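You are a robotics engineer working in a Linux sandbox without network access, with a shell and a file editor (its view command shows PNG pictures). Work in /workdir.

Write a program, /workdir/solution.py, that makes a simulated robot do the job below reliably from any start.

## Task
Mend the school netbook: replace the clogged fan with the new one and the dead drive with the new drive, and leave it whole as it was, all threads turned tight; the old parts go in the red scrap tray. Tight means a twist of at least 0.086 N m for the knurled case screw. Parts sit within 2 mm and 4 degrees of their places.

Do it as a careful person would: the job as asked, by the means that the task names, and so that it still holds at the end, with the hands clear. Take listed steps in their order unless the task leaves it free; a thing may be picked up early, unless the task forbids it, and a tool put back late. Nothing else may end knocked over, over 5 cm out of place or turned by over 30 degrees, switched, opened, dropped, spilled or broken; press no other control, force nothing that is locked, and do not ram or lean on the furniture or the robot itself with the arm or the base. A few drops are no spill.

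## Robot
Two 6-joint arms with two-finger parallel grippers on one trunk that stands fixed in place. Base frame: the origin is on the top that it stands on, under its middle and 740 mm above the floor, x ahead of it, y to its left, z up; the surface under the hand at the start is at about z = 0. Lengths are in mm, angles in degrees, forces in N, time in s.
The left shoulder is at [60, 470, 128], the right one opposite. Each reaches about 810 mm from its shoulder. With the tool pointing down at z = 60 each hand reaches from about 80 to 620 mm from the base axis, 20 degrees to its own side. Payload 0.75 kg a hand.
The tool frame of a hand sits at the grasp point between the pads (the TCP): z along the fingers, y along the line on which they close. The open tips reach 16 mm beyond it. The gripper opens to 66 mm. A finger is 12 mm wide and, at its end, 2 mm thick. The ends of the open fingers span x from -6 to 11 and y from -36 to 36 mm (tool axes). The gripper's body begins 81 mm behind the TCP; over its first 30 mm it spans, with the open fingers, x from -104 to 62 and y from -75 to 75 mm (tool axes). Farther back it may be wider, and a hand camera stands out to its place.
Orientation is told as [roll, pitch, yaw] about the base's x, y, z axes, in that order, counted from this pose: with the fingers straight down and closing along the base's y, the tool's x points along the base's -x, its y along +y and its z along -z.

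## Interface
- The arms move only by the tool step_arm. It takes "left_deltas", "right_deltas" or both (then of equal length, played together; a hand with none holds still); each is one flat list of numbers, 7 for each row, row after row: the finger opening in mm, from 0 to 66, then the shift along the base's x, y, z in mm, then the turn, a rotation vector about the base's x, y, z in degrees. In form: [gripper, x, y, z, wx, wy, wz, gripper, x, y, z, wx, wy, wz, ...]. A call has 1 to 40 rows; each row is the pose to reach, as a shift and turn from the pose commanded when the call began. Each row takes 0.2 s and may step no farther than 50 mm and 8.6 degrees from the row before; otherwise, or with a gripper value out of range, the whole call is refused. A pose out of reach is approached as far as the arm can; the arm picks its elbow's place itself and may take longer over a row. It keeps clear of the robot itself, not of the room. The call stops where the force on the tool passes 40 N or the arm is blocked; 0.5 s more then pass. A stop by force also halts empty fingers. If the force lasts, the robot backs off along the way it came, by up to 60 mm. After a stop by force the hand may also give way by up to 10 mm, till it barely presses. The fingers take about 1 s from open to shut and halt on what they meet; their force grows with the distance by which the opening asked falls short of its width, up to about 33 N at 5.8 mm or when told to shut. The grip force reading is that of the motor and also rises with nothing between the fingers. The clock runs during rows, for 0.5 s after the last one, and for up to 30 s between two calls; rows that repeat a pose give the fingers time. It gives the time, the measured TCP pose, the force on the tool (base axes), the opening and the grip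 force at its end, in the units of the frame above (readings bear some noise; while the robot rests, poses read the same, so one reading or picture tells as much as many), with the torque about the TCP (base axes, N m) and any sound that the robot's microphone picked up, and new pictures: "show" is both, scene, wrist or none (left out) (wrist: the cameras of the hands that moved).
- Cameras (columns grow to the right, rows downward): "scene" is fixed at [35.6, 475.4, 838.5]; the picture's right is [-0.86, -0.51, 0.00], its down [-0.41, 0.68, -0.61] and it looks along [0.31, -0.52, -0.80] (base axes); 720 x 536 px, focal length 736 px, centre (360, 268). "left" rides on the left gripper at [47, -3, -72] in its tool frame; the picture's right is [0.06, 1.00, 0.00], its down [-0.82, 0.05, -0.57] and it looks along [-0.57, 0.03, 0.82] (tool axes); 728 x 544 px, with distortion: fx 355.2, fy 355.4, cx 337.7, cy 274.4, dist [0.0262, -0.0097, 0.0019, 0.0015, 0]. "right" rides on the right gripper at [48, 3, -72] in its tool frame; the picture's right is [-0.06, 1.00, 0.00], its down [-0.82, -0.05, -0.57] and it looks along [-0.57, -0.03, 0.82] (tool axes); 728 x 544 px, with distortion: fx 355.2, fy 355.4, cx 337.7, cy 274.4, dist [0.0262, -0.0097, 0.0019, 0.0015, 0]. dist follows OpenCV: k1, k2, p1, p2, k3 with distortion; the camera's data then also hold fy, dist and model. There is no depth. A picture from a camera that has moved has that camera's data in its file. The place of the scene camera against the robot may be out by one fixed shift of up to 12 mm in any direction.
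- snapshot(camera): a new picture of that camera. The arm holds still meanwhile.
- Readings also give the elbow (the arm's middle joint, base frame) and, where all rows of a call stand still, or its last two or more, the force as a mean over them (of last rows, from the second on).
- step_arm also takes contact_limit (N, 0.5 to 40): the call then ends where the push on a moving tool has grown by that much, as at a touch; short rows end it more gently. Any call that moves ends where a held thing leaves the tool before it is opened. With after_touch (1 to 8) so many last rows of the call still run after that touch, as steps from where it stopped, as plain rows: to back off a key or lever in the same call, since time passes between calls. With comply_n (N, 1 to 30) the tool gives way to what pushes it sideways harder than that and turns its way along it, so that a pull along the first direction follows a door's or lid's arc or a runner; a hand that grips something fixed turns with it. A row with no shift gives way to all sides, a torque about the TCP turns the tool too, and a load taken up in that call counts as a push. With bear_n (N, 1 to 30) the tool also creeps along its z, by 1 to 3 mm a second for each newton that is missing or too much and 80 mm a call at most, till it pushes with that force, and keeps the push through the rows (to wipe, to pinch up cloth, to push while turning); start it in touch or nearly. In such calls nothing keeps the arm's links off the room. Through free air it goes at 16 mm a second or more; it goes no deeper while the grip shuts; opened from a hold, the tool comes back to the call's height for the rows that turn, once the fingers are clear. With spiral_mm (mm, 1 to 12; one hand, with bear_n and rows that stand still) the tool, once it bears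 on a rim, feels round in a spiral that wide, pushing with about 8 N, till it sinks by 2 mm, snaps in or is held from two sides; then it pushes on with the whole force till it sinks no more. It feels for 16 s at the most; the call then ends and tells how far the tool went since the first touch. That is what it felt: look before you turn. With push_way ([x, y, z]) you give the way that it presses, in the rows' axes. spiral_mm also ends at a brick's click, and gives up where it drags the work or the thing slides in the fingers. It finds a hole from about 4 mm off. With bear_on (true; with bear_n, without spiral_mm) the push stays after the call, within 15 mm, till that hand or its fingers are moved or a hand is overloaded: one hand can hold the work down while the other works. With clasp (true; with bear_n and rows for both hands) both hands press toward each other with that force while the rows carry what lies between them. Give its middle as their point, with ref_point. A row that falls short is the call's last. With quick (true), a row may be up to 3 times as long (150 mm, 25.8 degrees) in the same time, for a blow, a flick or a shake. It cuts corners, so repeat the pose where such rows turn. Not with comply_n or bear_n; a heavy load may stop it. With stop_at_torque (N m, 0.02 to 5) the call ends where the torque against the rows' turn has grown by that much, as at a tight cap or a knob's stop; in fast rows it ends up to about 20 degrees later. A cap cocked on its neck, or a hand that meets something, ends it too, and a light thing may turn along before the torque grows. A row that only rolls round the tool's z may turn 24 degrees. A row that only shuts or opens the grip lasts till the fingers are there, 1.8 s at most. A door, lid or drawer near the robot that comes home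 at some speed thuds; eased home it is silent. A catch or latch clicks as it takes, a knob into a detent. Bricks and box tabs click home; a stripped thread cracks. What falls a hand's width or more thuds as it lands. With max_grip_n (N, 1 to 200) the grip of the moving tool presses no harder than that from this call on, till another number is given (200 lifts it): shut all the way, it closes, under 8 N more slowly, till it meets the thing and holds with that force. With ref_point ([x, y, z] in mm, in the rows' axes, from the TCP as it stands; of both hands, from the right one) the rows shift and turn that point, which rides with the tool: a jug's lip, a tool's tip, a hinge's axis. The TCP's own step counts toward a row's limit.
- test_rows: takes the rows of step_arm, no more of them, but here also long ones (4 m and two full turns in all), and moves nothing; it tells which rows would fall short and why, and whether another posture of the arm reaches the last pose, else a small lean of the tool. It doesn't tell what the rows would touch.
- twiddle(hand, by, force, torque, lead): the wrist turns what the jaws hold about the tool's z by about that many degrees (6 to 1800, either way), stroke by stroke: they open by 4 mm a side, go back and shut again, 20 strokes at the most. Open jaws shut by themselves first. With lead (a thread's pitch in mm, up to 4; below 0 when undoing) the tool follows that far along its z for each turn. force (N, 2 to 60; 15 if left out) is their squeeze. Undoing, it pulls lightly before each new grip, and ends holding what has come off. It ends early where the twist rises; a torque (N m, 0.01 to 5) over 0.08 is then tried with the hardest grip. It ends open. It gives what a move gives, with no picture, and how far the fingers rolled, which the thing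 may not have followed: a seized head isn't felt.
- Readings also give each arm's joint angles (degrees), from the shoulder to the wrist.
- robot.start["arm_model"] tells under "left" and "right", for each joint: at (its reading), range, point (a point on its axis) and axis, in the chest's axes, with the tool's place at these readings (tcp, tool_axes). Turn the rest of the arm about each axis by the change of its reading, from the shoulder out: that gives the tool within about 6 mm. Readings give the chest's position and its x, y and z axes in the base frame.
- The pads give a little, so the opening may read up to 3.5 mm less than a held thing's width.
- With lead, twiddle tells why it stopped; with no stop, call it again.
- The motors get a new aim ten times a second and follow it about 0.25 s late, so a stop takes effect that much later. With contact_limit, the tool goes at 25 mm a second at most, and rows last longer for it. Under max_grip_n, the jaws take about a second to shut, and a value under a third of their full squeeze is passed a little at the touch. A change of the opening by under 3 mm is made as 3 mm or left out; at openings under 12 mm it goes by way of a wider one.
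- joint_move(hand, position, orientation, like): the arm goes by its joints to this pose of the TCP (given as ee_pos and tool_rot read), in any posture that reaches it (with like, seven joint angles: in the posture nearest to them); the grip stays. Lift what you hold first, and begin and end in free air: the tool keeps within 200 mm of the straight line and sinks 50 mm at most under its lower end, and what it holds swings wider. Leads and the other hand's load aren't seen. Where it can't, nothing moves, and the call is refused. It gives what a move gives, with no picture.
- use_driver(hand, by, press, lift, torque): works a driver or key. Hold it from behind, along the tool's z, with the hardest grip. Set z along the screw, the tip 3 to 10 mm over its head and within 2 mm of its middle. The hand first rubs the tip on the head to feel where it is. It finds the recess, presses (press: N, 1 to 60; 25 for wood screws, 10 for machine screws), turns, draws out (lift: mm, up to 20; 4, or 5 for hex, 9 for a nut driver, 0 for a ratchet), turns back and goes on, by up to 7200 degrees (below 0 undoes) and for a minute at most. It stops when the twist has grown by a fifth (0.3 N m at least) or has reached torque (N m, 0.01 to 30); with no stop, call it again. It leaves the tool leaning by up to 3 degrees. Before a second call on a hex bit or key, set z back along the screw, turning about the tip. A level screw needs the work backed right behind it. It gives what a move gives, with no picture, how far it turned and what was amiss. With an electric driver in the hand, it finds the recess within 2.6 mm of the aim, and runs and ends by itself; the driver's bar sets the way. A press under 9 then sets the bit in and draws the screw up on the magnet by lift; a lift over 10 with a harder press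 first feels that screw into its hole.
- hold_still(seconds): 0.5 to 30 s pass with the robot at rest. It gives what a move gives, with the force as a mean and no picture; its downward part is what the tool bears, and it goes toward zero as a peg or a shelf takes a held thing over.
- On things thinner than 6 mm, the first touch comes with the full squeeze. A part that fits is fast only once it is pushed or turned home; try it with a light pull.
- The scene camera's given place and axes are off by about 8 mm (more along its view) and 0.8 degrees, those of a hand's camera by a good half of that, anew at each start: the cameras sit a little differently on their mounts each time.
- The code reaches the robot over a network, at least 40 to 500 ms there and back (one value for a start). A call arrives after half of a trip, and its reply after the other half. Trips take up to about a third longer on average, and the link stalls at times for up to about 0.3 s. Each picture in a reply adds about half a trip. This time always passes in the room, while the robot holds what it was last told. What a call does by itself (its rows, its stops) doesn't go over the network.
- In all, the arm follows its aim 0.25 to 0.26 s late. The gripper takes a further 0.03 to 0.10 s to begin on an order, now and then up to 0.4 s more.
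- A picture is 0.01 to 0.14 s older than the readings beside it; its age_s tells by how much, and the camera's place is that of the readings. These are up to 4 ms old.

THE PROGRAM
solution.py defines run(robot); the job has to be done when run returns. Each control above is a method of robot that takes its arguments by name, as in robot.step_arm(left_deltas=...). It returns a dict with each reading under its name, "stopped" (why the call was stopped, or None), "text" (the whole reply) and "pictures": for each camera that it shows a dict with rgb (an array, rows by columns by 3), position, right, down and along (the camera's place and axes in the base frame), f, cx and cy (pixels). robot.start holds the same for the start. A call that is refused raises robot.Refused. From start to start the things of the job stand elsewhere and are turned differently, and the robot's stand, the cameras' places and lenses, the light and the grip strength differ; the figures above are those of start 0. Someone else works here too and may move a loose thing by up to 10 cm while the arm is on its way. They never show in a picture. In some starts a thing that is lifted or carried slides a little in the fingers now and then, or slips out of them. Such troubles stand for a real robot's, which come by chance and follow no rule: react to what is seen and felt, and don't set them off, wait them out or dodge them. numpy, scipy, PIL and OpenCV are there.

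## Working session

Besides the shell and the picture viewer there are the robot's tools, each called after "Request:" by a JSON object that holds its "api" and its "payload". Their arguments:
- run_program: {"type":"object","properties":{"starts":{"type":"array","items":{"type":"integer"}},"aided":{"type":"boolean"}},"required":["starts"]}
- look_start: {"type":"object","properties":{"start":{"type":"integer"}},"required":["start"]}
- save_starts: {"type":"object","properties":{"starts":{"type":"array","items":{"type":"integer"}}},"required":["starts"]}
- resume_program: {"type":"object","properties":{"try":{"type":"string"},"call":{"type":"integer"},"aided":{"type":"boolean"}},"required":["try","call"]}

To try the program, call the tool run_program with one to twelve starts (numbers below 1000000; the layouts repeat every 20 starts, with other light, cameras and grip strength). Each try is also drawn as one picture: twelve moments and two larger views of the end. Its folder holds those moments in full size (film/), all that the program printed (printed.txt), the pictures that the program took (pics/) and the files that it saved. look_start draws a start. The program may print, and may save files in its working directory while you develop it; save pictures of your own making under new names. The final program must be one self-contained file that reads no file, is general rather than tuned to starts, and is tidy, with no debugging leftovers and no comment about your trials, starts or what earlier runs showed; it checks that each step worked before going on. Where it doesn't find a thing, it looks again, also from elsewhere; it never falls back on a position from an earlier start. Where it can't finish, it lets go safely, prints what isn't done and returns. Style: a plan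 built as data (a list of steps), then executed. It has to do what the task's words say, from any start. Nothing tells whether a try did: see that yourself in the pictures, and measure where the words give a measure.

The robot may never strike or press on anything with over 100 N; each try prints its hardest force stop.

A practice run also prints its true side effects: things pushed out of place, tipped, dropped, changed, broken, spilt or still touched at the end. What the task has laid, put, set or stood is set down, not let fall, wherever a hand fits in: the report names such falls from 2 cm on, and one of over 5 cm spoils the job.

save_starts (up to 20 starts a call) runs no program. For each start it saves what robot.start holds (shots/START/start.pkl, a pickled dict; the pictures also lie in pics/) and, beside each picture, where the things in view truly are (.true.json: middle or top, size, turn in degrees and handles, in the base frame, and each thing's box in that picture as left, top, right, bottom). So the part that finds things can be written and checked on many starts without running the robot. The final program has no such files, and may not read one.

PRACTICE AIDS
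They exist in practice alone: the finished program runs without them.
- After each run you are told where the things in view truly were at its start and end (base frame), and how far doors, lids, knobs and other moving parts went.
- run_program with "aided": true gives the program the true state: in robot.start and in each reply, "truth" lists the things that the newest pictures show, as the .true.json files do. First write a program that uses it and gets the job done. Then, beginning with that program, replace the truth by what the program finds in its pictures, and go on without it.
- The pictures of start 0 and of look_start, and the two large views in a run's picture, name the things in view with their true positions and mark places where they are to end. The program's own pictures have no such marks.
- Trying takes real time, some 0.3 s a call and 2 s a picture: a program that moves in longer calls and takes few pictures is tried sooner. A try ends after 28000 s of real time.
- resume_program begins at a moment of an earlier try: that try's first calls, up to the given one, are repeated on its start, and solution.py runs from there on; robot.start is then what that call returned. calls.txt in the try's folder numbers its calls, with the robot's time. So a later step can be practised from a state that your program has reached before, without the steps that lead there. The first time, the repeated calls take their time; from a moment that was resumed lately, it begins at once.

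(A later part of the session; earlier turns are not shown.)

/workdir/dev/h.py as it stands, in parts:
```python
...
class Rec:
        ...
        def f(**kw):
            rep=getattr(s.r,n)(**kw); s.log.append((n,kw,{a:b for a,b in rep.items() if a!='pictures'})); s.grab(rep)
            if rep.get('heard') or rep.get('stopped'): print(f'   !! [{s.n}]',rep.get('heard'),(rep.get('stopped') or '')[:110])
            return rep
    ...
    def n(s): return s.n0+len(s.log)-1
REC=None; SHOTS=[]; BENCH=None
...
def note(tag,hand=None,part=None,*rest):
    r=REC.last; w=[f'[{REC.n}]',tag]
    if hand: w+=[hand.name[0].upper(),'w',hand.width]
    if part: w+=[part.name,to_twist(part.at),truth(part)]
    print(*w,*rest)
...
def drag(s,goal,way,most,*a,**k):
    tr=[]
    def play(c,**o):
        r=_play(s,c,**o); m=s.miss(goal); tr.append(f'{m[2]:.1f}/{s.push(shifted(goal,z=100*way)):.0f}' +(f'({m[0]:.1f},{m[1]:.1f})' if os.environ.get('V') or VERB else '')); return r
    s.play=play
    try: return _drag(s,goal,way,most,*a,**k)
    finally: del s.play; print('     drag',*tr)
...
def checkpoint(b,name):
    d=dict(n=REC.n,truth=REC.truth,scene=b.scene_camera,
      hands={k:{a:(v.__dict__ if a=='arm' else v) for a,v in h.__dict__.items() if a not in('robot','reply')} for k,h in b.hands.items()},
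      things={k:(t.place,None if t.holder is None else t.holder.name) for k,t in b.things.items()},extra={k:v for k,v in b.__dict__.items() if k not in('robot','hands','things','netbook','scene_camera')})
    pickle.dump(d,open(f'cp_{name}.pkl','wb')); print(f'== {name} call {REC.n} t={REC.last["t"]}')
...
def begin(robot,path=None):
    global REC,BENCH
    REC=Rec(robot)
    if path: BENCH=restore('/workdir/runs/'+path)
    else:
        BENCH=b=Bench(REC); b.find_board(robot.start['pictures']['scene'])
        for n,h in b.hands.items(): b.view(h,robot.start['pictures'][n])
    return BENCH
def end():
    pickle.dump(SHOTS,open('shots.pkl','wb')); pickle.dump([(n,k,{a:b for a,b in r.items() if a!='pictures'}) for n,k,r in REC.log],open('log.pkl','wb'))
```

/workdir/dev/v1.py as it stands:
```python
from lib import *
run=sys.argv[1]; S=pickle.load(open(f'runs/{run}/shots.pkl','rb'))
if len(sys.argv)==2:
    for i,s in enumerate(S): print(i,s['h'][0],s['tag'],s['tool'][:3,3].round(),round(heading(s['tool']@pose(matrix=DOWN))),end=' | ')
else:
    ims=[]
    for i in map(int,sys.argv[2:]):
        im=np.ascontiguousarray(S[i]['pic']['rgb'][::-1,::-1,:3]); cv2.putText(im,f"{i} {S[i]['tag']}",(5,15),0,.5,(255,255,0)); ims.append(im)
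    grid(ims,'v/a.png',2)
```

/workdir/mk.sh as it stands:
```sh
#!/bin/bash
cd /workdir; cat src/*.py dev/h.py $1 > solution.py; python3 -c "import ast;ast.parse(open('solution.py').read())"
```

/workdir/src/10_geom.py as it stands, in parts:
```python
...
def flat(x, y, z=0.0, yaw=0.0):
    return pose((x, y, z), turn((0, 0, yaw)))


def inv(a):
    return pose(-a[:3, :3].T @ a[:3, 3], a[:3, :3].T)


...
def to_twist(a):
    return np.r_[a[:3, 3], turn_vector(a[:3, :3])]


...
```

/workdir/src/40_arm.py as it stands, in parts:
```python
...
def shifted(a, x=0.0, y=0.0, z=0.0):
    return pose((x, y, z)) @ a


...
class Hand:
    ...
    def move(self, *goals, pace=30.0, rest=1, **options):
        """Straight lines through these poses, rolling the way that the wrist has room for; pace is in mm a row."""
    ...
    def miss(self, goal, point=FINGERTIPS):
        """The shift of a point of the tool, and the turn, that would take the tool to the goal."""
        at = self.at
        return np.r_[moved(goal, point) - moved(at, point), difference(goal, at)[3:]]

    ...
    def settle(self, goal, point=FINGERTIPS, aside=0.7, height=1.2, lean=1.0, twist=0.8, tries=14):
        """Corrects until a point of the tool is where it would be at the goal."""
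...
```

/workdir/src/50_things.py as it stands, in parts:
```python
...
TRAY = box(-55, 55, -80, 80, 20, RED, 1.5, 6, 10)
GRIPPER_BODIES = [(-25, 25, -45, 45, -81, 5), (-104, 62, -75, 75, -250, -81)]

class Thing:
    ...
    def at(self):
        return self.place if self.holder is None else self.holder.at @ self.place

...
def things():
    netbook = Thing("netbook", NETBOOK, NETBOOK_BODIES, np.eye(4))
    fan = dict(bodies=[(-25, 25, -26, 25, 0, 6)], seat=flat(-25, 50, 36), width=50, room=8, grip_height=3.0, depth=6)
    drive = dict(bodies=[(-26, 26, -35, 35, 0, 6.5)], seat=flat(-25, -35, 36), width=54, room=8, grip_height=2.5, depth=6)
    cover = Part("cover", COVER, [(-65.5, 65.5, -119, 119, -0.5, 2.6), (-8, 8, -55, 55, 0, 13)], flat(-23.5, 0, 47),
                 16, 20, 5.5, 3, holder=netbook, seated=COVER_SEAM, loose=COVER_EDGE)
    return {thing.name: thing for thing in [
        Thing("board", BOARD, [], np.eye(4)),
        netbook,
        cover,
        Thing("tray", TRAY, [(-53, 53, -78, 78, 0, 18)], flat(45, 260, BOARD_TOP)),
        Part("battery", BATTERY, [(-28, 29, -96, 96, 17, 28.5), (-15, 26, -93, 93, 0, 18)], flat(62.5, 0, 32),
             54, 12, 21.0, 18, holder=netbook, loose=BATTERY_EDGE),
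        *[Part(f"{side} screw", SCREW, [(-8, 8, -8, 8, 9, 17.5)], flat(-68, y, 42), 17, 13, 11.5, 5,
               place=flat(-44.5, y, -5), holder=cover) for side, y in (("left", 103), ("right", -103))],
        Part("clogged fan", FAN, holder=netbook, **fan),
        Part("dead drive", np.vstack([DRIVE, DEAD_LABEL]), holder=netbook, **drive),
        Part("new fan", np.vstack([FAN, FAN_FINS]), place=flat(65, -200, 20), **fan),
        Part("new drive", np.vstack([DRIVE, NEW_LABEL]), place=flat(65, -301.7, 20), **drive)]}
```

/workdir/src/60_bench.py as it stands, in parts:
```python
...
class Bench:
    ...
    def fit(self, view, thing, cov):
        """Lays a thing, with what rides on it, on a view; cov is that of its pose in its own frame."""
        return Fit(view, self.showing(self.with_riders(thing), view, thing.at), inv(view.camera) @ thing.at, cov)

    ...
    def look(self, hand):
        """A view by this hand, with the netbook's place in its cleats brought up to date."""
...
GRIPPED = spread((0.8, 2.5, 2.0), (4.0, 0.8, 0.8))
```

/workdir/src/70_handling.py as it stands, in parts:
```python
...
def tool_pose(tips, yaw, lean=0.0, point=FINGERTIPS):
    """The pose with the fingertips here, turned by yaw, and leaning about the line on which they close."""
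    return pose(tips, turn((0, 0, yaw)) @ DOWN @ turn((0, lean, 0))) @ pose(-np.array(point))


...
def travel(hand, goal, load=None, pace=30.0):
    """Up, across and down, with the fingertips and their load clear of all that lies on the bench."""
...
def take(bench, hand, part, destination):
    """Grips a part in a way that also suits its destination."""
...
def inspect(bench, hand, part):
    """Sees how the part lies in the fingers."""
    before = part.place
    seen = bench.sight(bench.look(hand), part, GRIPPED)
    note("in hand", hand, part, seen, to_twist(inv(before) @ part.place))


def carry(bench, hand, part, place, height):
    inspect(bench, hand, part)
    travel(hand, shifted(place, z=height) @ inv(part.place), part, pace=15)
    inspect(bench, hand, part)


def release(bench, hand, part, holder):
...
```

Request:
{"api": "run_program", "payload": {"starts": [3,1], "aided": true}}

```text
start 3: the program ran to its end; ended at 558 s after 309 calls; force stops 0; side effects: none; picture: runs/012_start3/film.png
truly, at the start (base frame, mm): new fan middle [410.0, -245.0, 25.0], turned -90.0 degrees; new drive middle [410.0, -350.0, 24.0], turned -90.0 degrees; service cover middle [321.0, -45.0, 54.0], turned -90.0 degrees; knurled case screw middle [277.0, 58.0, 52.0], turned -90.0 degrees; knurled case screw middle [277.0, -148.0, 52.0], turned -90.0 degrees; long-life battery middle [407.0, -45.0, 47.0], turned -90.0 degrees; clogged fan middle [320.0, 5.0, 41.0], turned -90.0 degrees; scrap tray top [390.0, 215.0, 16.0], turned -90.0 degrees; red scrap tray middle [390.0, 215.0, 23.0], turned -90.0 degrees; school netbook middle [345.0, -45.0, 33.0], turned -90.0 degrees; blue work board middle [340.0, -45.0, 11.0], turned -90.0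 degrees; netbook leaflet middle [610.0, -70.0, 133.0], turned -90.0 degrees
truly, at the end (base frame, mm): new fan middle [410.0, -245.0, 25.0], turned -90.0 degrees; new drive middle [410.0, -350.0, 24.0], turned -90.0 degrees; service cover middle [276.0, -311.0, 19.0], turned -90.0 degrees; knurled case screw middle [231.0, -209.0, 22.0], turned -66.0 degrees; knurled case screw middle [232.0, -415.0, 22.0], turned -69.0 degrees; long-life battery middle [118.0, -173.0, 15.0], turned -70.0 degrees; clogged fan middle [391.0, 256.0, 21.0], turned -90.0 degrees; dead drive middle [390.0, 181.0, 20.0], turned -90.0 degrees; scrap tray top [390.0, 215.0, 16.0], turned -90.0 degrees; red scrap tray middle [390.0, 215.0, 23.0], turned -90.0 degrees; school netbook middle [344.0, -44.0, 33.0], turned -90.0 degrees; blue work board middle [340.0, -45.0, 11.0], turned -90.0 degrees; netbook leaflet middle [610.0, -70.0, 133.0], turned -90.0 degrees
 -1.7 -0.1  0.1 -0.0]
[213] in hand R w 15.1 cover [-21.8   2.1  54.1   0.0   0.5  -0.3] T[-23, 2, 62]y0t0 True [ 0.3 -0.1 -0.2  0.4  0.0 -0.2]
   no fix #38
[215] in hand R w 15.1 cover [ -68.5 -267.4   21.1   -0.2    0.6    0.6] T[-70, -268, 28]y1t0 True [0.1 0.1 0.3 0.1 0.2 0.2]
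     drag -3.3/-1 -1.5/3
[218] down R w 15.1 cover [ -68.0 -265.8   11.5   -0.0   -0.1   -0.0] T[-69, -266, 19]y0t0 [-0.0  0.8  0.5  0.0  0.1  0.0]
   no fix #39
[222] released R w 36.2 cover [ -68.2 -265.8   11.1   -0.1    1.1    0.2] T[-69, -266, 19]y0t0 True
== cover call 222 t=413.7
   no fix #42
[249] before grip L w 58.3 clogged fan [-25.4  51.4  35.7   0.3  -0.1   0.0] T[-25, 51, 41]y0t0 [ 0.3  0.7 -0.8 -0.3 -0.3 -0.1]
[250] gripped L w 48.9 clogged fan [-25.4  51.4  35.7   0.3  -0.1   0.0] T[-25, 51, 41]y0t0 [-0.1  1.3 -0.9 -0.1 -0.2 -0.1]
     drag 5.3/-2 0.8/-2 -0.4/-3
[253] pulled L w 48.9 clogged fan [-25.3  52.3  45.1   0.5  -0.1  -0.0] T[-25, 51, 50]y0t0 True [-0.0 -0.8 -0.4 -0.2  0.0  0.1]
[254] in hand L w 48.9 clogged fan [-25.3  51.5  45.4   1.1  -0.1   0.0] T[-25, 51, 50]y0t0 True [-0.0 -0.7  0.4  0.6 -0.0  0.1]
[256] in hand L w 48.9 clogged fan [ 45.2 301.6  27.5  -0.2  -0.1  -0.1] T[45, 301, 32]y0t1 True [-0.0  0.0 -0.0  0.1 -0.0  0.0]
     drag -2.6/-1 -1.9/2 -2.0/5
[260] down L w 48.9 clogged fan [ 45.9 301.5  16.0  -0.2  -0.2  -0.0] T[45, 301, 21]y0t0 [-0.8  0.5  0.0  0.2  0.2  0.0]
[264] released L w 57.8 clogged fan [ 46.0 301.5  16.3  -0.2  -0.3   0.1] T[46, 301, 21]y0t0 False
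== clog call 264 t=483.9
[285] before grip L w 61.8 dead drive [-25.4 -33.9  36.3   0.1   0.3   0.0] T[-25, -37, 40]y0t0 [-0.1  0.7 -0.4  0.3  0.0 -0.1]
[286] gripped L w 52.9 dead drive [-25.4 -33.9  36.3   0.1   0.3   0.0] T[-26, -36, 42]y0t0 [ 0.7 -0.3 -1.4  0.2 -0.2 -0.1]
     drag 5.4/-0 2.3/-1 0.2/2
[289] pulled L w 52.9 dead drive [-25.4 -33.3  45.1   0.2   0.3   0.2] T[-26, -36, 50]y0t0 True [-0.0 -0.6  0.2 -0.1  0.0 -0.1]
[290] in hand L w 52.9 dead drive [-26.1 -32.8  47.2   0.3   0.3   0.2] T[-26, -36, 51]y0t0 True [-0.8  0.7  1.6  0.1  0.0 -0.1]
[292] in hand L w 52.9 dead drive [ 46.4 228.4  25.9  -0.1  -0.4   0.1] T[46, 226, 29]y0t1 True [ 0.0  0.0  0.0  0.1 -0.1 -0.0]
     drag -2.4/-1 -2.4/2 -2.2/4
[296] down L w 52.9 dead drive [ 44.9 229.5  16.2  -0.3  -0.1  -0.1] T[44, 227, 20]y0t0 [ 0.1  0.4 -0.2  0.3  0.1  0.1]
[300] released L w 61.8 dead drive [ 45.1 229.0  16.7  -0.5  -0.2  -0.0] T[45, 226, 20]y0t0 False
== dead call 300 t=534.1
== empty call 309 t=557.6

start 1: the program ran to its end; ended at 482 s after 280 calls; force stops 0; side effects: none; picture: runs/012_start1/film.png
truly, at the start (base frame, mm): new fan middle [360.0, -195.0, 25.0], turned -90.0 degrees; new drive middle [360.0, -300.0, 24.0], turned -90.0 degrees; service cover middle [272.0, 5.0, 54.0], turned -90.0 degrees; knurled case screw middle [227.0, 108.0, 52.0], turned -90.0 degrees; knurled case screw middle [227.0, -98.0, 52.0], turned -90.0 degrees; long-life battery middle [357.0, 5.0, 47.0], turned -90.0 degrees; clogged fan middle [270.0, 55.0, 41.0], turned -90.0 degrees; scrap tray top [340.0, 265.0, 16.0], turned -90.0 degrees; red scrap tray middle [340.0, 265.0, 23.0], turned -90.0 degrees; school netbook middle [295.0, 5.0, 33.0], turned -90.0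 degrees; blue work board middle [290.0, 5.0, 11.0], turned -90.0 degrees; netbook leaflet middle [562.0, -1.0, 133.0], turned -91.0 degrees
truly, at the end (base frame, mm): new fan middle [360.0, -195.0, 25.0], turned -90.0 degrees; new drive middle [360.0, -300.0, 24.0], turned -90.0 degrees; service cover middle [227.0, -261.0, 19.0], turned -90.0 degrees; knurled case screw middle [181.0, -158.0, 22.0], turned -67.0 degrees; knurled case screw middle [182.0, -364.0, 22.0], turned -67.0 degrees; long-life battery middle [67.0, -168.0, 15.0], turned -70.0 degrees; clogged fan middle [338.0, 306.0, 21.0], turned -90.0 degrees; dead drive middle [338.0, 232.0, 20.0], turned -90.0 degrees; scrap tray top [340.0, 265.0, 16.0], turned -90.0 degrees; red scrap tray middle [340.0, 265.0, 23.0], turned -90.0 degrees; school netbook middle [294.0, 5.0, 33.0], turned -90.0 degrees; blue work board middle [290.0, 5.0, 11.0], turned -90.0 degrees; netbook leaflet middle [562.0, -1.0, 133.0], turned -91.0 degrees
 -0.3  0.2  0.3]
[197] in hand R w 15.1 cover [-23.3   1.5  53.8   0.1   0.2  -0.2] T[-23, 1, 62]y0t0 False [ 0.0  0.0  0.0 -0.0  0.0 -0.0]
   no fix #38
[199] in hand R w 15.1 cover [ -67.3 -265.7   21.8   -0.1   -0.1   -0.0] T[-68, -266, 29]y0t0 True [ 0.8 -0.2  0.3  0.2 -0.3 -0.0]
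     drag -1.7/-2 -1.7/3
[202] down R w 15.1 cover [ -68.1 -266.2   11.7   -0.1    0.1   -0.0] T[-68, -266, 19]y0t0 [ 0.1  1.2  0.3  0.1 -0.1  0.0]
   no fix #39
[206] released R w 36.1 cover [ -68.0 -266.3   11.7   -0.1    0.8   -0.4] T[-68, -266, 19]y0t0 True
== cover call 206 t=365.5
   no fix #42
[227] before grip L w 58.2 clogged fan [-25.6  50.1  35.8   0.3  -0.0   0.2] T[-26, 50, 41]y0t0 [0.2 0.9 0.7 0.5 0.3 0.3]
[228] gripped L w 48.9 clogged fan [-25.6  50.1  35.8   0.3  -0.0   0.2] T[-26, 50, 41]y0t0 [-0.3  0.5  0.9  0.4  0.4  0.3]
     drag 7.2/1 3.7/1 1.6/3 -1.5/1
[232] pulled L w 48.9 clogged fan [-25.8  50.4  46.4   0.3   0.1   0.1] T[-26, 50, 51]y0t0 True [ 0.2 -0.2 -1.5 -0.0 -0.1  0.1]
[233] in hand L w 48.9 clogged fan [-25.8  50.3  46.3   0.9   0.1   0.1] T[-26, 50, 51]y0t0 True [0.1 0.1 0.1 0.6 0.0 0.0]
[235] in hand L w 48.9 clogged fan [ 44.3 304.7  24.9   0.3   0.5  -0.3] T[44, 304, 30]y0t1 True [ 0.0 -0.0 -0.0 -0.1 -0.0 -0.1]
     drag -2.1/-1 -1.7/3
[238] down L w 48.9 clogged fan [ 43.0 301.3  15.7  -0.1   0.1  -0.2] T[43, 301, 21]y0t0 [ 2.0  0.7  0.3  0.1 -0.1  0.2]
[242] released L w 57.8 clogged fan [ 43.2 301.3  15.7  -0.2   0.1  -0.2] T[43, 301, 21]y0t0 False
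== clog call 242 t=422.9
[255] before grip L w 61.7 dead drive [-25.2 -35.0  36.4   0.1   0.2   0.2] T[-26, -38, 40]y0t0 [-0.3  0.2  0.0 -0.0 -0.0 -0.0]
[256] gripped L w 52.9 dead drive [-25.2 -35.0  36.4   0.1   0.2   0.2] T[-25, -38, 40]y0t0 [-0.7  0.8 -0.3  0.2  0.1 -0.0]
     drag 4.8/-2 1.0/1 0.6/5 -4.7/-1
[260] pulled L w 52.9 dead drive [-24.9 -35.6  50.1  -0.1   0.1   0.2] T[-25, -39, 54]y0t0 True [-0.4  0.6 -4.7  0.2  0.1 -0.0]
[261] in hand L w 52.9 dead drive [-24.3 -35.9  50.2  -0.2   0.1   0.2] T[-25, -39, 54]y0t0 True [ 0.6 -0.4  0.2 -0.1  0.0  0.0]
   no fix #54
[263] in hand L w 52.9 dead drive [ 46.4 232.8  27.5   0.0  -0.1  -0.4] T[46, 230, 31]y0t0 True [-0.0  0.0 -0.0  0.1  0.0 -0.0]
     drag -2.2/-1 -2.2/3
[267] down L w 52.9 dead drive [ 44.1 230.1  16.2   0.0   0.1   0.0] T[44, 227, 20]y0t0 [ 0.8 -0.1 -0.2 -0.0 -0.1 -0.0]
[271] released L w 61.9 dead drive [ 44.1 230.1  16.2   0.0   0.1   0.0] T[43, 227, 20]y0t0 False
== dead call 271 t=459.9
== empty call 280 t=481.9
```

```bash
cd /workdir && head -42 runs/012_start3/printed.txt | cut -c1-230; echo; grep -A1 -B1 'pulled R w 5' runs/012_start1/printed.txt | cut -c1-250; python3 dev/v1.py 012_start3 37 38 39 40 58 59
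```

```text
     drag -5.2/-0 -5.1/4
[15] holding L w 0.0 [ 2.5  0.8 -2.2 -1.7  2.3  2.8]
[40] before grip R w 65.9 battery [62.7  1.9 33.5  0.1 -0.0  0.0] T[62, 1, 47]y0t0 [-0.9 -0.7  1.0  0.3 -0.0 -0.0]
[41] gripped R w 53.7 battery [62.7  1.9 33.5  0.1 -0.0  0.0] T[62, 1, 47]y0t0 [ 0.0 -0.6  1.3  0.5 -0.0 -0.1]
   !! [50] pop 
     drag 19.9/-3 20.0/-3 20.0/-2 20.0/-1 20.0/2 19.7/4 19.2/7 17.7/8 4.3/3 -6.0/7
[51] pulled R w 53.7 battery [62.3  0.2 60.5  0.2 -0.4  0.1] T[62, -1, 74]y0t1 True [ 0.5  1.7 -6.0 -0.1  0.4 -0.1]
[52] in hand R w 53.7 battery [62.5  0.4 60.6  1.0 -0.4  0.1] T[62, -1, 75]y0t1 True [-0.0  0.4 -0.3  0.9  0.1  0.0]
[56] in hand R w 53.7 battery [62.5  0.4 60.5  1.0 -0.4  0.2] T[63, 0, 77]y0t1 True [-0.0  0.0 -0.0 -0.0  0.0 -0.0]
[58] in hand R w 53.7 battery [-228.5 -128.1    5.1   -0.2    0.3   19.6] T[-228, -130, 19]y20t0 True [-0.0 -0.0 -0.0  0.0  0.0 -0.0]
     drag -3.1/1 -3.1/8
[61] down R w 53.7 battery [-228.0 -126.7    1.1   -0.0    0.0   20.0] T[-227, -128, 15]y20t0 [ 0.0  0.8 -1.1  0.0 -0.0 -0.0]
[65] released R w 65.6 battery [-227.9 -126.8    1.6    0.1   -0.0   20.1] T[-227, -128, 15]y20t0 True
== battery call 65 t=99.0
[80] stroke R w 30.2 right screw [ -68.1 -101.9   43.6   -0.1   -0.1    0.2] T[-69, -102, 52]y-41t0 True [ 0.9  0.8  0.0 -0.1  0.2 -0.6]
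[94] stroke R w 30.5 right screw [ -68.1 -101.8   44.0   -0.2   -0.1    0.2] T[-68, -102, 53]y-83t0 True [-1.8 -1.7 -2.0 -0.7  0.7 -0.3]
[99] stroke R w 30.2 right screw [ -68.1 -101.7   44.8   -0.2   -0.1    0.2] T[-69, -102, 54]y232t0 True [ 2.5  1.1  0.9 -0.1 -0.2  0.1]
[106] stroke R w 30.5 right screw [ -68.2 -101.7   45.3   -0.3   -0.1    0.2] T[-69, -102, 54]y189t0 True [-0.3 -1.8 -0.8 -0.1  0.1 -0.3]
[110] stroke R w 30.2 right screw [ -68.1 -101.7   45.9   -0.3   -0.0    0.2] T[-69, -102, 55]y145t0 True [ 0.2  0.9  0.2  0.6 -0.3  0.0]
[112] stroke R w 30.2 right screw [ -68.1 -101.7   46.5   -0.3   -0.0    0.2] T[-69, -102, 56]y105t0 True [ 0.3 -0.1  0.0  0.5 -0.3  0.1]
[114] stroke R w 30.5 right screw [ -68.2 -101.9   47.4   -0.3   -0.1    0.2] T[-69, -102, 56]y61t0 True [-0.0  0.7  0.6  0.6 -0.3  0.2]
[116] stroke R w 30.2 right screw [ -68.2 -101.8   47.3   -0.4   -0.1    0.2] T[-69, -102, 56]y21t0 True [ 0.3  0.7 -0.5  0.7 -0.3  0.1]
[135] stroke L w 30.2 left screw [-68.2 103.9  43.2   0.0   0.1   0.2] T[-69, 104, 52]y-42t0 True [ 0.7 -0.2 -0.1 -0.6 -0.1 -0.1]
[137] stroke L w 30.5 left screw [-68.2 103.9  43.7   0.1   0.1   0.1] T[-68, 104, 53]y-84t0 True [-3.1  2.4 -0.9 -0.3  0.4 -0.2]
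[143] stroke L w 30.2 left screw [-68.1 104.0  44.4   0.1   0.2   0.1] T[-68, 104, 54]y233t0 True [-0.8  1.2  0.2  0.3  0.7  0.0]
[147] stroke L w 30.5 left screw [-68.2 103.8  45.1   0.1   0.2   0.2] T[-68, 104, 54]y192t0 True [ 2.1 -2.4  1.3 -0.4  0.1  0.2]
[153] stroke L w 30.5 left screw [-68.1 103.9  45.8   0.1   0.2   0.2] T[-68, 104, 55]y149t0 True [ 0.3 -0.7 -0.5 -0.4  0.2 -0.7]
[155] stroke L w 30.2 left screw [-68.0 103.8  46.5   0.1   0.2   0.2] T[-68, 104, 56]y107t0 True [ 0.5  0.9 -0.9 -0.1  0.2 -0.5]
[161] stroke L w 30.5 left screw [-67.9 103.8  46.8   0.2   0.3   0.2] T[-68, 104, 56]y66t0 True [-0.7  0.4 -1.9 -0.3  0.5 -0.4]
[174] stroke L w 30.2 left screw [-68.0 104.0  47.2   0.1   0.3   0.2] T[-69, 104, 56]y24t0 True [ 1.0 -2.1  0.8  0.2 -0.1 -0.2]
== screws call 181 t=358.0
[208] before grip R w 36.2 cover [-23.3   1.6  46.5  -0.4   0.6  -0.1] T[-24, 2, 54]y0t0 [ 0.1 -0.2  0.0 -0.4  0.9  0.0]
[209] gripped R w 15.1 cover [-23.3   1.6  46.5  -0.4   0.6  -0.1] T[-24, 2, 54]y0t0 [ 0.2 -0.3  0.2 -0.4  0.8  0.0]
     drag 4.9/3 2.4/3 -1.7/0
[212] pulled R w 15.1 cover [-22.3   2.1  54.1  -0.4   0.5  -0.1] T[-23, 2, 62]y0t0 True [-1.0 -0.5 -1.7 -0.1  0.1 -0.0]
[213] in hand R w 15.1 cover [-21.8   2.1  54.1   0.0   0.5  -0.3] T[-23, 2, 62]y0t0 True [ 0.3 -0.1 -0.2  0.4  0.0 -0.2]
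   no fix #38
[215] in hand R w 15.1 cover [ -68.5 -267.4   21.1   -0.2    0.6    0.6] T[-70, -268, 28]y1t0 True [0.1 0.1 0.3 0.1 0.2 0.2]
     drag -3.3/-1 -1.5/3
[218] down R w 15.1 cover [ -68.0 -265.8   11.5   -0.0   -0.1   -0.0] T[-69, -266, 19]y0t0 [-0.0  0.8  0.5  0.0  0.1  0.0]
   no fix #39
[222] released R w 36.2 cover [ -68.2 -265.8   11.1   -0.1    1.1    0.2] T[-69, -266, 19]y0t0 True

     drag 19.4/1 17.5/-0 15.2/-5 14.4/-6 14.1/-3 9.6/-11 6.3/-9 4.0/-5 0.3/2
[51] pulled R w 53.6 battery [61.9  0.8 53.8  0.4  0.0  0.1] T[61, 1, 68]y0t0 True [ 0.9  0.3  0.3 -0.1 -0.0 -0.1]
[52] in hand R w 53.6 battery [61.9  1.2 53.8  0.5  0.0  0.2] T[61, 1, 68]y0t0 True [-0.2  0.5 -0.1  0.1 -0.0  0.0]
```

View /workdir/v/a.png

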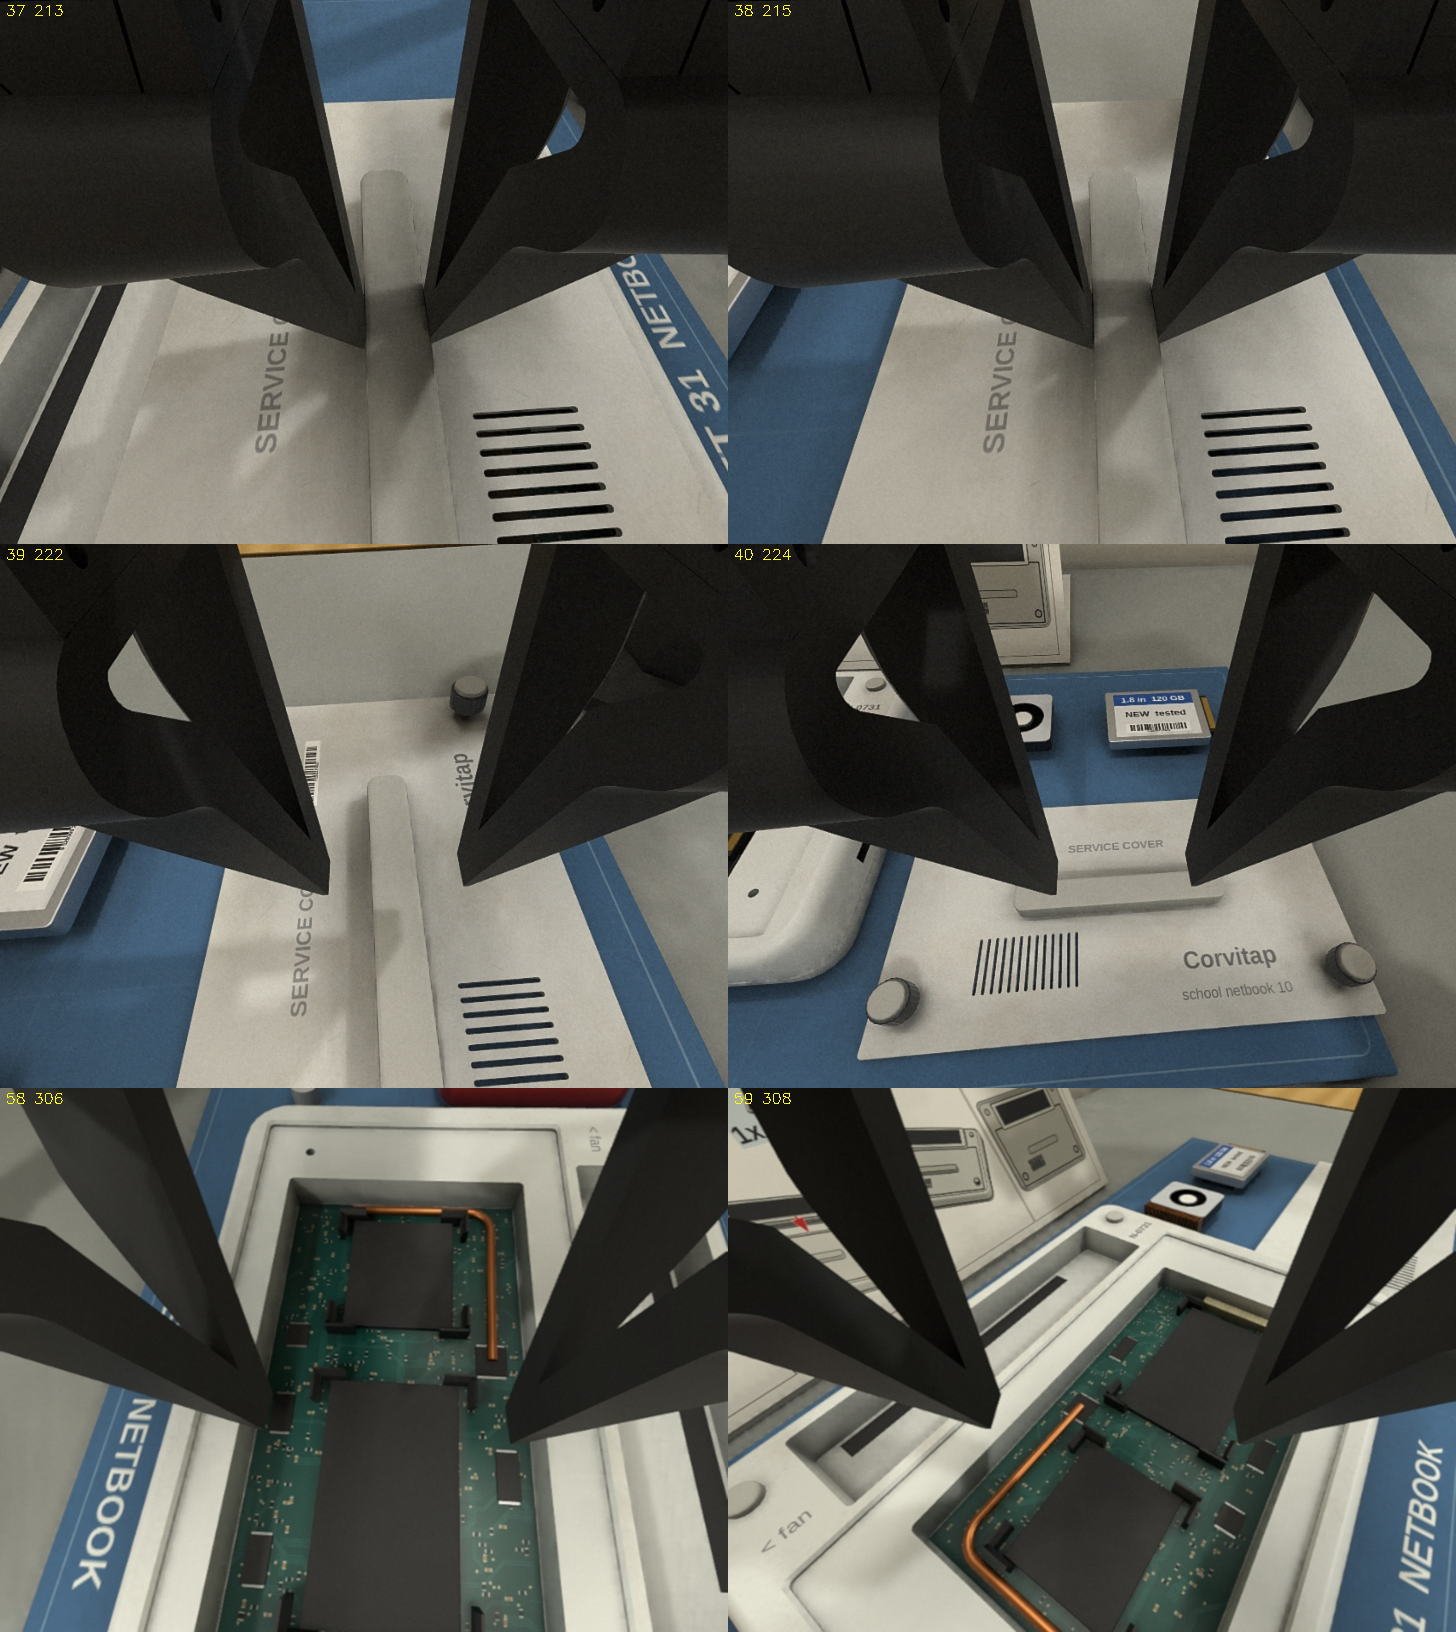

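```bash
cd /workdir
sed -i 's/Thing("tray", TRAY, \[(-53, 53, -78, 78, 0, 18)\]/Thing("tray", TRAY, TRAY_BODIES/' src/50_things.py
sed -i 's/^GRIPPER_BODIES/TRAY_BODIES = [(-54, -52, -78, 78, 0, 19), (52, 54, -78, 78, 0, 19), (-53, 53, -79, -77, 0, 19), (-53, 53, 77, 79, 0, 19)]\nGRIPPER_BODIES/' src/50_things.py
cat > dev/y2.py <<'E'
def insert(b,h,part,obs=None,off=(0,0)):
    seat=lambda: b.netbook.at@part.seat@flat(*off)
    h.move(shifted(seat()@inv(part.place),z=part.depth+3),pace=5)
    inspect(b,h,part)
    if obs:
        before=part.place; n0=b.netbook.at; v=b.look(obs); f=b.fit(v,part,GRIPPED); print('   observer',round(f.share,2),f.shown,to_twist(inv(part.at)@v.camera@f.at),'netbook',to_twist(inv(n0)@b.netbook.at)); b.netbook.place=n0
    goal=seat()@inv(part.place); o=part.place[:3,3]; n=REC.n
    ok=h.settle(shifted(goal,z=part.depth+2),o,aside=.5,height=1,lean=.7,twist=.5); print('   settle',ok,REC.n-n,h.miss(shifted(goal,z=part.depth+2),o))
    h.drag(shifted(goal,z=-1),-1,9,2.5,o)
    note('in?',h,part,h.miss(goal,o)); inspect(b,h,part)
def run(robot):
    global VERB
    VERB=True
    st=1 if [t for t in robot.start['truth'] if 'school' in t['name']][0]['centre'][0]<320 else 3
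    b=begin(robot,f'012_start{st}/cp_empty.pkl'); L,R=b.hands['left'],b.hands['right']; T=b.things
    try:
        for n in('new fan','new drive','cover'):
            p=T[n]; seat=b.netbook.at@p.seat
            if n=='cover': travel(L,tool_pose((-40,140,130),-90,-10)); b.look(L)
            take(b,R,p,seat); R.move(shifted(R.at,z=12),pace=4); carry(b,R,p,seat,p.depth+16)
            for off in((0,0),(1.5,0),(0,1.5),(0,0)):
                print('-- off',off); insert(b,R,p,L if n=='cover' else None,off)
            release(b,R,p,b.netbook); checkpoint(b,n.replace(' ',''))
    finally: end()
E
./mk.sh dev/y2.py
```

```text
(no output)
```

Request:
{"api": "resume_program", "payload": {"try": "012_start3", "call": 309, "aided": true}}

```text
start 3: the program ran to its end; ended at 930 s after 305 calls; force stops 0; side effects: none; picture: runs/013_start3/film.png
truly, at the start (base frame, mm): new fan middle [410.0, -245.0, 25.0], turned -90.0 degrees; new drive middle [410.0, -350.0, 24.0], turned -90.0 degrees; service cover middle [321.0, -45.0, 54.0], turned -90.0 degrees; knurled case screw middle [277.0, 58.0, 52.0], turned -90.0 degrees; knurled case screw middle [277.0, -148.0, 52.0], turned -90.0 degrees; long-life battery middle [407.0, -45.0, 47.0], turned -90.0 degrees; clogged fan middle [320.0, 5.0, 41.0], turned -90.0 degrees; scrap tray top [390.0, 215.0, 16.0], turned -90.0 degrees; red scrap tray middle [390.0, 215.0, 23.0], turned -90.0 degrees; school netbook middle [345.0, -45.0, 33.0], turned -90.0 degrees; blue work board middle [340.0, -45.0, 11.0], turned -90.0 degrees; netbook leaflet middle [610.0, -70.0, 133.0], turned -90.0 degrees
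truly, at the end (base frame, mm): new fan middle [320.0, 6.0, 41.0], turned -90.0 degrees; service cover middle [321.0, -44.0, 54.0], turned -90.0 degrees; long-life battery middle [118.0, -173.0, 15.0], turned -70.0 degrees; school netbook middle [345.0, -44.0, 33.0], turned -90.0 degrees; blue work board middle [340.0, -44.0, 11.0], turned -90.0 degrees; red scrap tray middle [391.0, 215.0, 23.0], turned -90.0 degrees; netbook leaflet middle [610.0, -70.0, 133.0], turned -90.0 degrees
8  49.1   0.1   0.0  -0.1] T[-23, 0, 54]y0t0 [ 0.1 -0.8 -1.7 -0.0  0.0  0.1]
[545] in hand R w 15.1 cover [-22.3   1.4  47.8  -0.2  -0.1   0.0] T[-23, 0, 54]y0t0 True [ 1.3 -0.4 -1.4 -0.3 -0.1  0.1]
-- off (1.5, 0)
[547] in hand R w 15.1 cover [-22.4   1.0  51.8  -0.8   0.7  -0.1] T[-23, 0, 59]y0t0 True [-0.4 -0.2 -1.0 -0.4  0.6 -0.2]
   observer 0.8 178 [ 0.3  4.7 -0.6  0.8  0.3  0.5] netbook [ 0.0  0.0  0.0 -0.0 -0.0  0.0]
   settle True 3 [ 0.4 -0.1 -0.9 -0.5 -0.1  0.0]
     drag -5.5/-2(0.1,-0.1) -1.6/-3(1.4,0.5) -1.3/-2(1.2,0.4) -0.6/-0(1.4,0.2) -0.4/2(0.4,-0.6)
[556] in? R w 15.1 cover [-22.3   1.5  46.9  -0.0   0.2  -0.1] T[-23, 0, 54]y0t0 [ 0.4 -0.6  0.6  0.1 -0.1  0.1]
[557] in hand R w 15.1 cover [-22.0   1.6  47.6  -0.3   0.2   0.0] T[-23, 0, 54]y0t0 True [ 0.5  0.1  0.8 -0.3 -0.0  0.1]
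-- off (0, 1.5)
[559] in hand R w 15.1 cover [-23.1   0.7  53.5   0.1   0.2   0.1] T[-24, 0, 60]y0t0 True [ 0.1  0.0  0.0  0.3 -0.0 -0.0]
   observer 0.72 176 [-0.4  5.2 -0.6 -0.0  0.6  0.1] netbook [ 0.1  2.0 -0.1 -0.1 -0.0  0.0]
   settle False 14 [-1.5 -0.6 -0.5 -0.5  0.0 -0.0]
     drag -2.8/-0(-1.7,0.5) -2.5/4(-1.6,0.6) -1.8/6(-1.7,0.8) -0.9/5(-1.5,0.9) -1.1/3(-1.5,0.9) -1.1/1(-1.5,0.9) -1.1/-0(-1.5,0.9) -1.0/2(-1.4,1.0) -1.0/4(-1.4,0.9) -1.0/7(-1.4,0.9) -0.9/7(-1.3,1.0) -0.9/7(-1.4,1.0) -0.9/7(-1.3,1.0) -0.9/7(-1.3,1.0) -0.9/9(-1.3,1.0)
[589] in? R w 15.1 cover [-22.2   1.5  47.4  -0.2   0.1   0.0] T[-23, 1, 54]y0t0 [-1.3  1.0  0.1  0.2 -0.1 -0.0]
[590] in hand R w 15.1 cover [-22.1   1.5  47.7  -0.4   0.1   0.1] T[-23, 1, 54]y0t0 True [-0.1 -0.0  0.3 -0.3  0.0  0.0]
-- off (0, 0)
[592] in hand R w 15.1 cover [-23.2   2.3  53.5   0.2   0.1  -0.4] T[-24, 1, 60]y0t1 False [ 0.0  0.0  0.0  0.0 -0.0 -0.0]
   observer 0.7 176 [-0.2  5.4 -0.1  0.2  0.5  0.3] netbook [ 0.7  3.1 -0.0 -0.1 -0.0  0.1]
   settle True 1 [0.1 0.4 0.2 0.1 0.1 0.3]
     drag -4.2/-0(-0.1,-0.2) -1.4/-1(-0.5,-0.2) -1.4/0(-0.5,-0.2) -1.3/1(-0.5,-0.2) -1.2/2(-0.4,-0.1) -1.2/3(-0.4,-0.1) -1.2/3(-0.4,-0.1) -1.2/4(-0.4,-0.1) -1.2/4(-0.4,-0.1) -1.2/5(-0.5,-0.1) -1.2/5(-0.5,-0.1) -1.2/6(-0.5,-0.1) -1.2/7(-0.5,-0.1) -1.2/9(-0.4,-0.1) -1.2/10(-0.4,-0.1)
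[609] in? R w 15.1 cover [-23.0   1.0  47.6   0.1   0.0  -0.2] T[-24, 0, 54]y0t0 [-0.4 -0.1 -0.2 -0.0  0.1  0.2]
[610] in hand R w 15.1 cover [-23.3   0.9  47.1   0.2   0.4   0.0] T[-24, 0, 54]y0t0 True [-0.2 -0.1 -0.6  0.1  0.3  0.2]
[614] released R w 36.2 cover [-24.3   0.8  46.4  -0.2  -0.3   0.0] T[-24, 0, 54]y0t0 True
== cover call 614 t=929.2
```

```bash
cd /workdir && head -62 runs/013_start3/printed.txt | grep -v 'in hand' | cut -c1-260
```

```text
[324] before grip R w 58.3 new fan [  65.5 -200.4   19.6   -0.1    0.0   -0.1] T[65, -200, 25]y0t0 [ 0.8 -0.5  0.2 -0.2 -0.0  0.0]
[325] gripped R w 48.9 new fan [  65.5 -200.4   19.6   -0.1    0.0   -0.1] T[64, -199, 25]y0t0 [ 0.4 -1.0  0.2 -0.4  0.1  0.0]
-- off (0, 0)
   settle True 2 [-0.2  0.2  0.0  0.2 -0.2  0.1]
     drag -4.5/-2(-0.2,1.0) -4.4/-0(-0.4,0.6) -4.4/2(-0.5,0.4) -4.4/5(-0.5,0.3) -4.4/7(-0.5,0.3) -4.3/9(-0.7,0.3) -4.4/9(-0.7,0.3) -4.3/9(-0.7,0.3) -4.2/10(-0.8,0.3)
[342] in? R w 48.9 new fan [-24.7  50.8  39.7   0.1  -0.1  -0.1] T[-25, 52, 41]y0t0 [-0.8  0.3 -3.2 -0.1  0.1  0.1]
-- off (1.5, 0)
   settle True 6 [-0.2 -0.1 -0.3  0.4  0.4  0.0]
     drag -5.1/-2(0.5,-0.9) -1.2/-5(1.8,0.1) -1.1/-4(1.6,0.2) -1.1/-3(1.5,0.1) -1.2/-2(1.3,-0.0) -1.3/-3(0.7,-0.4) -1.3/-2(0.7,-0.4) -1.3/-2(0.7,-0.4) -1.3/0(0.6,-0.5) -1.3/2(0.6,-0.5) -1.3/4(0.6,-0.5) -1.2/7(0.5,-0.5) -1.2/5(0.5,-0.6) -1.1/3(0.4,-0.6) -1.0/6(
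[367] in? R w 48.9 new fan [-24.3  51.8  36.3   0.0   0.3   0.3] T[-25, 52, 41]y0t0 [ 0.4 -0.7  0.0 -0.0 -0.2 -0.2]
-- off (0, 1.5)
   settle True 11 [ 0.2 -0.2  1.1  0.1 -0.0  0.2]
     drag -5.2/1(-0.4,-1.1) -4.7/6(-0.4,-1.0) -2.4/6(-0.5,-0.5) -2.4/6(-0.4,-0.4) -2.4/6(-0.5,-0.4) -2.4/5(-0.5,-0.4) -2.4/9(-0.5,-0.4) -2.3/11(-0.5,-0.4)
[389] in? R w 48.9 new fan [-24.9  52.9  37.7   0.2   0.0   0.1] T[-25, 54, 44]y0t6 [-0.5 -0.4 -1.3 -0.2  0.1 -0.1]
-- off (0, 0)
   settle True 8 [ 0.1  0.2  0.6 -0.4 -0.1 -0.0]
     drag -2.9/-5(0.0,1.2) -0.2/-2(0.2,1.4)
[402] in? R w 48.9 new fan [-25.6  49.5  35.5  -0.4   0.4   0.1] T[-26, 51, 41]y0t0 [ 0.2  1.5  0.8  0.4 -0.3 -0.0]
[407] released R w 57.8 new fan [-25.7  49.9  35.4  -0.1  -0.0   0.2] T[-26, 51, 41]y0t0 True
== newfan call 407 t=677.1
[421] before grip R w 61.8 new drive [  65.5 -302.0   19.8   -0.2   -0.3   -0.0] T[65, -305, 24]y0t0 [ 0.4 -0.1  0.5 -0.3  0.2  0.1]
[422] gripped R w 52.9 new drive [  65.5 -302.0   19.8   -0.2   -0.3   -0.0] T[64, -305, 24]y0t0 [ 0.4  0.0  0.6 -0.3  0.2 -0.0]
-- off (0, 0)
   settle True 2 [ 0.1 -0.2  0.5  0.2 -0.3  0.1]
     drag -5.0/-2(0.6,-0.0) -3.1/-1(0.6,-0.1) -0.8/-0(0.5,0.2) -1.0/1(-0.2,-0.2) -0.9/2(-0.2,-0.3) -0.8/3(-0.3,-0.3) -0.7/3(-0.3,-0.5) -0.7/2(-0.4,-0.5) -0.8/1(-0.4,-0.6) -1.0/2(-0.2,-0.3) -0.9/3(-0.1,-0.2) -0.8/5(-0.1,-0.0) -0.7/6(-0.1,-0.1) -0.6/8(-0.2,-0.2)
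[449] in? R w 52.9 new drive [-25.0 -34.2  35.9   0.1   0.1   0.2] T[-25, -37, 40]y0t0 [-0.2  0.1  0.5 -0.1 -0.0 -0.2]
-- off (1.5, 0)
   settle True 4 [-0.3 -0.2 -0.0 -0.1  0.1  0.1]
     drag -5.7/-1(-0.7,-0.6) -2.0/-2(1.1,0.0) -1.1/0(1.0,0.1) -1.0/2(0.7,-0.3) -0.7/3(0.7,-0.5) -0.7/3(0.7,-0.6) -0.9/3(0.6,-0.9) -0.9/3(0.6,-0.9) -0.8/3(0.6,-0.9) -0.8/3(0.6,-0.9) -0.8/4(0.5,-1.0) -0.8/5(0.5,-1.0) -0.8/5(0.4,-1.0) -0.7/6(0.4,-1.0) -0.7/7(0.4,
[472] in? R w 52.9 new drive [-24.0 -33.2  36.1  -0.0   0.1   0.1] T[-24, -37, 40]y0t0 [ 0.3 -1.0  0.3  0.1 -0.0 -0.1]
-- off (0, 1.5)
   settle True 3 [-0.1  0.0  0.5 -0.1 -0.0  0.0]
     drag -6.4/0(-0.7,-0.6) -4.5/1(-0.3,-0.1) -3.4/1(-0.6,0.5) -1.0/1(-0.1,1.3) -1.0/2(-0.1,1.2) -1.0/4(-0.2,0.9) -1.0/5(-0.4,0.8) -0.9/6(-0.4,0.8) -0.9/7(-0.5,0.8) -0.9/9(-0.5,0.8) -0.8/10(-0.6,0.7)
[489] in? R w 52.9 new drive [-24.5 -33.4  36.1  -0.1   0.1   0.0] T[-25, -36, 40]y0t0 [-0.6  0.7  0.2  0.2  0.1 -0.0]
-- off (0, 0)
   settle True 7 [ 0.2 -0.0  0.4 -0.0  0.1  0.0]
     drag -6.5/-0(-0.4,-0.6) -4.6/0(-0.6,-0.7) -2.0/-0(0.4,0.4) -1.0/0(0.4,0.7) -0.8/1(0.4,0.6) -0.8/2(0.3,0.6) -0.9/3(-0.3,-0.2) -0.9/5(-0.7,-0.6) -0.9/7(-0.7,-0.7) -0.9/8(-0.8,-0.7) -0.8/9(-0.8,-0.6)
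[510] in? R w 52.9 new drive [-24.2 -33.4  36.1   0.1  -0.1  -0.0] T[-24, -37, 40]y0t0 [-0.8 -0.6  0.2 -0.1  0.2  0.0]
[515] released R w 61.8 new drive [-24.6 -34.2  35.9  -0.3  -0.2   0.1] T[-24, -38, 40]y0t0 True
== newdrive call 515 t=808.6
   no fix #29
   no fix #30
```

```bash
cd /workdir && head -70 runs/013_start3/printed.txt | grep -E 'in hand|observer' | cut -c1-200 | sed -n '1,12p;21,26p'; sed -n 61,68p runs/013_start3/printed.txt | cut -c1-220; python3 dev/v1.py 013_start3 5 6 10 32
```

```text
[327] in hand R w 48.9 new fan [  64.0 -201.0   29.4   -0.2    0.3   -0.2] T[63, -200, 35]y0t0 True [-0.5  0.5  0.1  0.1 -0.1 -0.2]
[329] in hand R w 48.9 new fan [-28.3  51.6  56.2  -0.2   0.2   0.2] T[-28, 52, 61]y0t0 True [-0.0  0.0  0.1  0.1  0.0 -0.0]
[331] in hand R w 48.9 new fan [-25.7  50.5  44.4  -0.3   0.2  -0.1] T[-26, 51, 50]y0t0 True [ 0.1 -0.0 -0.0 -0.1  0.1  0.0]
[343] in hand R w 48.9 new fan [-24.7  51.9  37.1   1.6  -0.0  -0.0] T[-25, 52, 41]y0t0 True [ 0.2  0.8 -2.7  1.4  0.1  0.1]
[345] in hand R w 48.9 new fan [-25.4  51.6  43.5  -0.2   0.2  -0.2] T[-26, 52, 48]y0t1 True [ 0.0 -0.3 -0.4 -0.2  0.1 -0.2]
[368] in hand R w 48.9 new fan [-24.9  51.1  35.7  -0.1   0.2   0.0] T[-25, 52, 41]y0t0 True [-0.3 -0.5 -0.5 -0.1 -0.1 -0.2]
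[370] in hand R w 48.9 new fan [-24.2  53.0  46.6  -0.1  -0.1   0.1] T[-24, 54, 52]y0t0 True [ 0.0 -0.0  0.0 -0.0 -0.0  0.0]
[390] in hand R w 48.9 new fan [-25.4  53.5  38.0   5.4   0.1   0.1] T[-25, 54, 44]y0t6 True [0.0 0.6 0.4 5.2 0.1 0.1]
[392] in hand R w 48.9 new fan [-26.3  51.8  43.8   0.8   0.4   0.2] T[-26, 53, 49]y0t1 True [ 0.0  0.0  0.0  0.7  0.1 -0.0]
[403] in hand R w 48.9 new fan [-25.8  49.9  35.8  -0.1   0.4   0.1] T[-26, 51, 41]y0t0 True [ 0.0  0.2  0.2  0.3 -0.0  0.1]
[424] in hand R w 52.9 new drive [  62.9 -303.3   29.8   -0.3   -0.0   -0.0] T[62, -306, 34]y0t0 True [-0.5  0.0 -0.1  0.1 -0.1  0.0]
[426] in hand R w 52.9 new drive [-26.2 -32.4  55.4  -0.1   0.2   0.3] T[-26, -35, 59]y0t1 True [-0.0  0.0  0.1  0.2 -0.1  0.0]
[530] in hand R w 15.1 cover [ -68.8 -266.9   21.6   -0.4    1.1    0.1] T[-69, -268, 29]y0t0 True [ 0.5  0.1  0.1 -0.0  0.0 -0.2]
[532] in hand R w 15.1 cover [-25.9  -4.1  59.4  -1.2   0.6  -0.1] T[-27, -5, 67]y0t1 True [-0.0 -0.1 -0.0  0.0  0.0 -0.1]
[534] in hand R w 15.1 cover [-26.0   0.8  54.5   0.5   0.5  -0.2] T[-25, -1, 60]y-1t1 True [-1.3  0.7  2.5  0.7  0.3 -0.4]
   no fix #29
   no fix #30
   no fix #31
[527] before grip R w 35.9 cover [ -67.7 -265.8   11.2   -0.2    0.8    0.3] T[-69, -267, 19]y0t0 [-0.7  0.1  0.3 -0.2  0.6  0.2]
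[528] gripped R w 15.1 cover [ -67.7 -265.8   11.2   -0.2    0.8    0.3] T[-68, -267, 19]y0t0 [ 0.0 -0.6  0.4 -0.3  0.4  0.2]
   no fix #32
[530] in hand R w 15.1 cover [ -68.8 -266.9   21.6   -0.4    1.1    0.1] T[-69, -268, 29]y0t0 True [ 0.5  0.1  0.1 -0.0  0.0 -0.2]
[532] in hand R w 15.1 cover [-25.9  -4.1  59.4  -1.2   0.6  -0.1] T[-27, -5, 67]y0t1 True [-0.0 -0.1 -0.0  0.0  0.0 -0.1]
```

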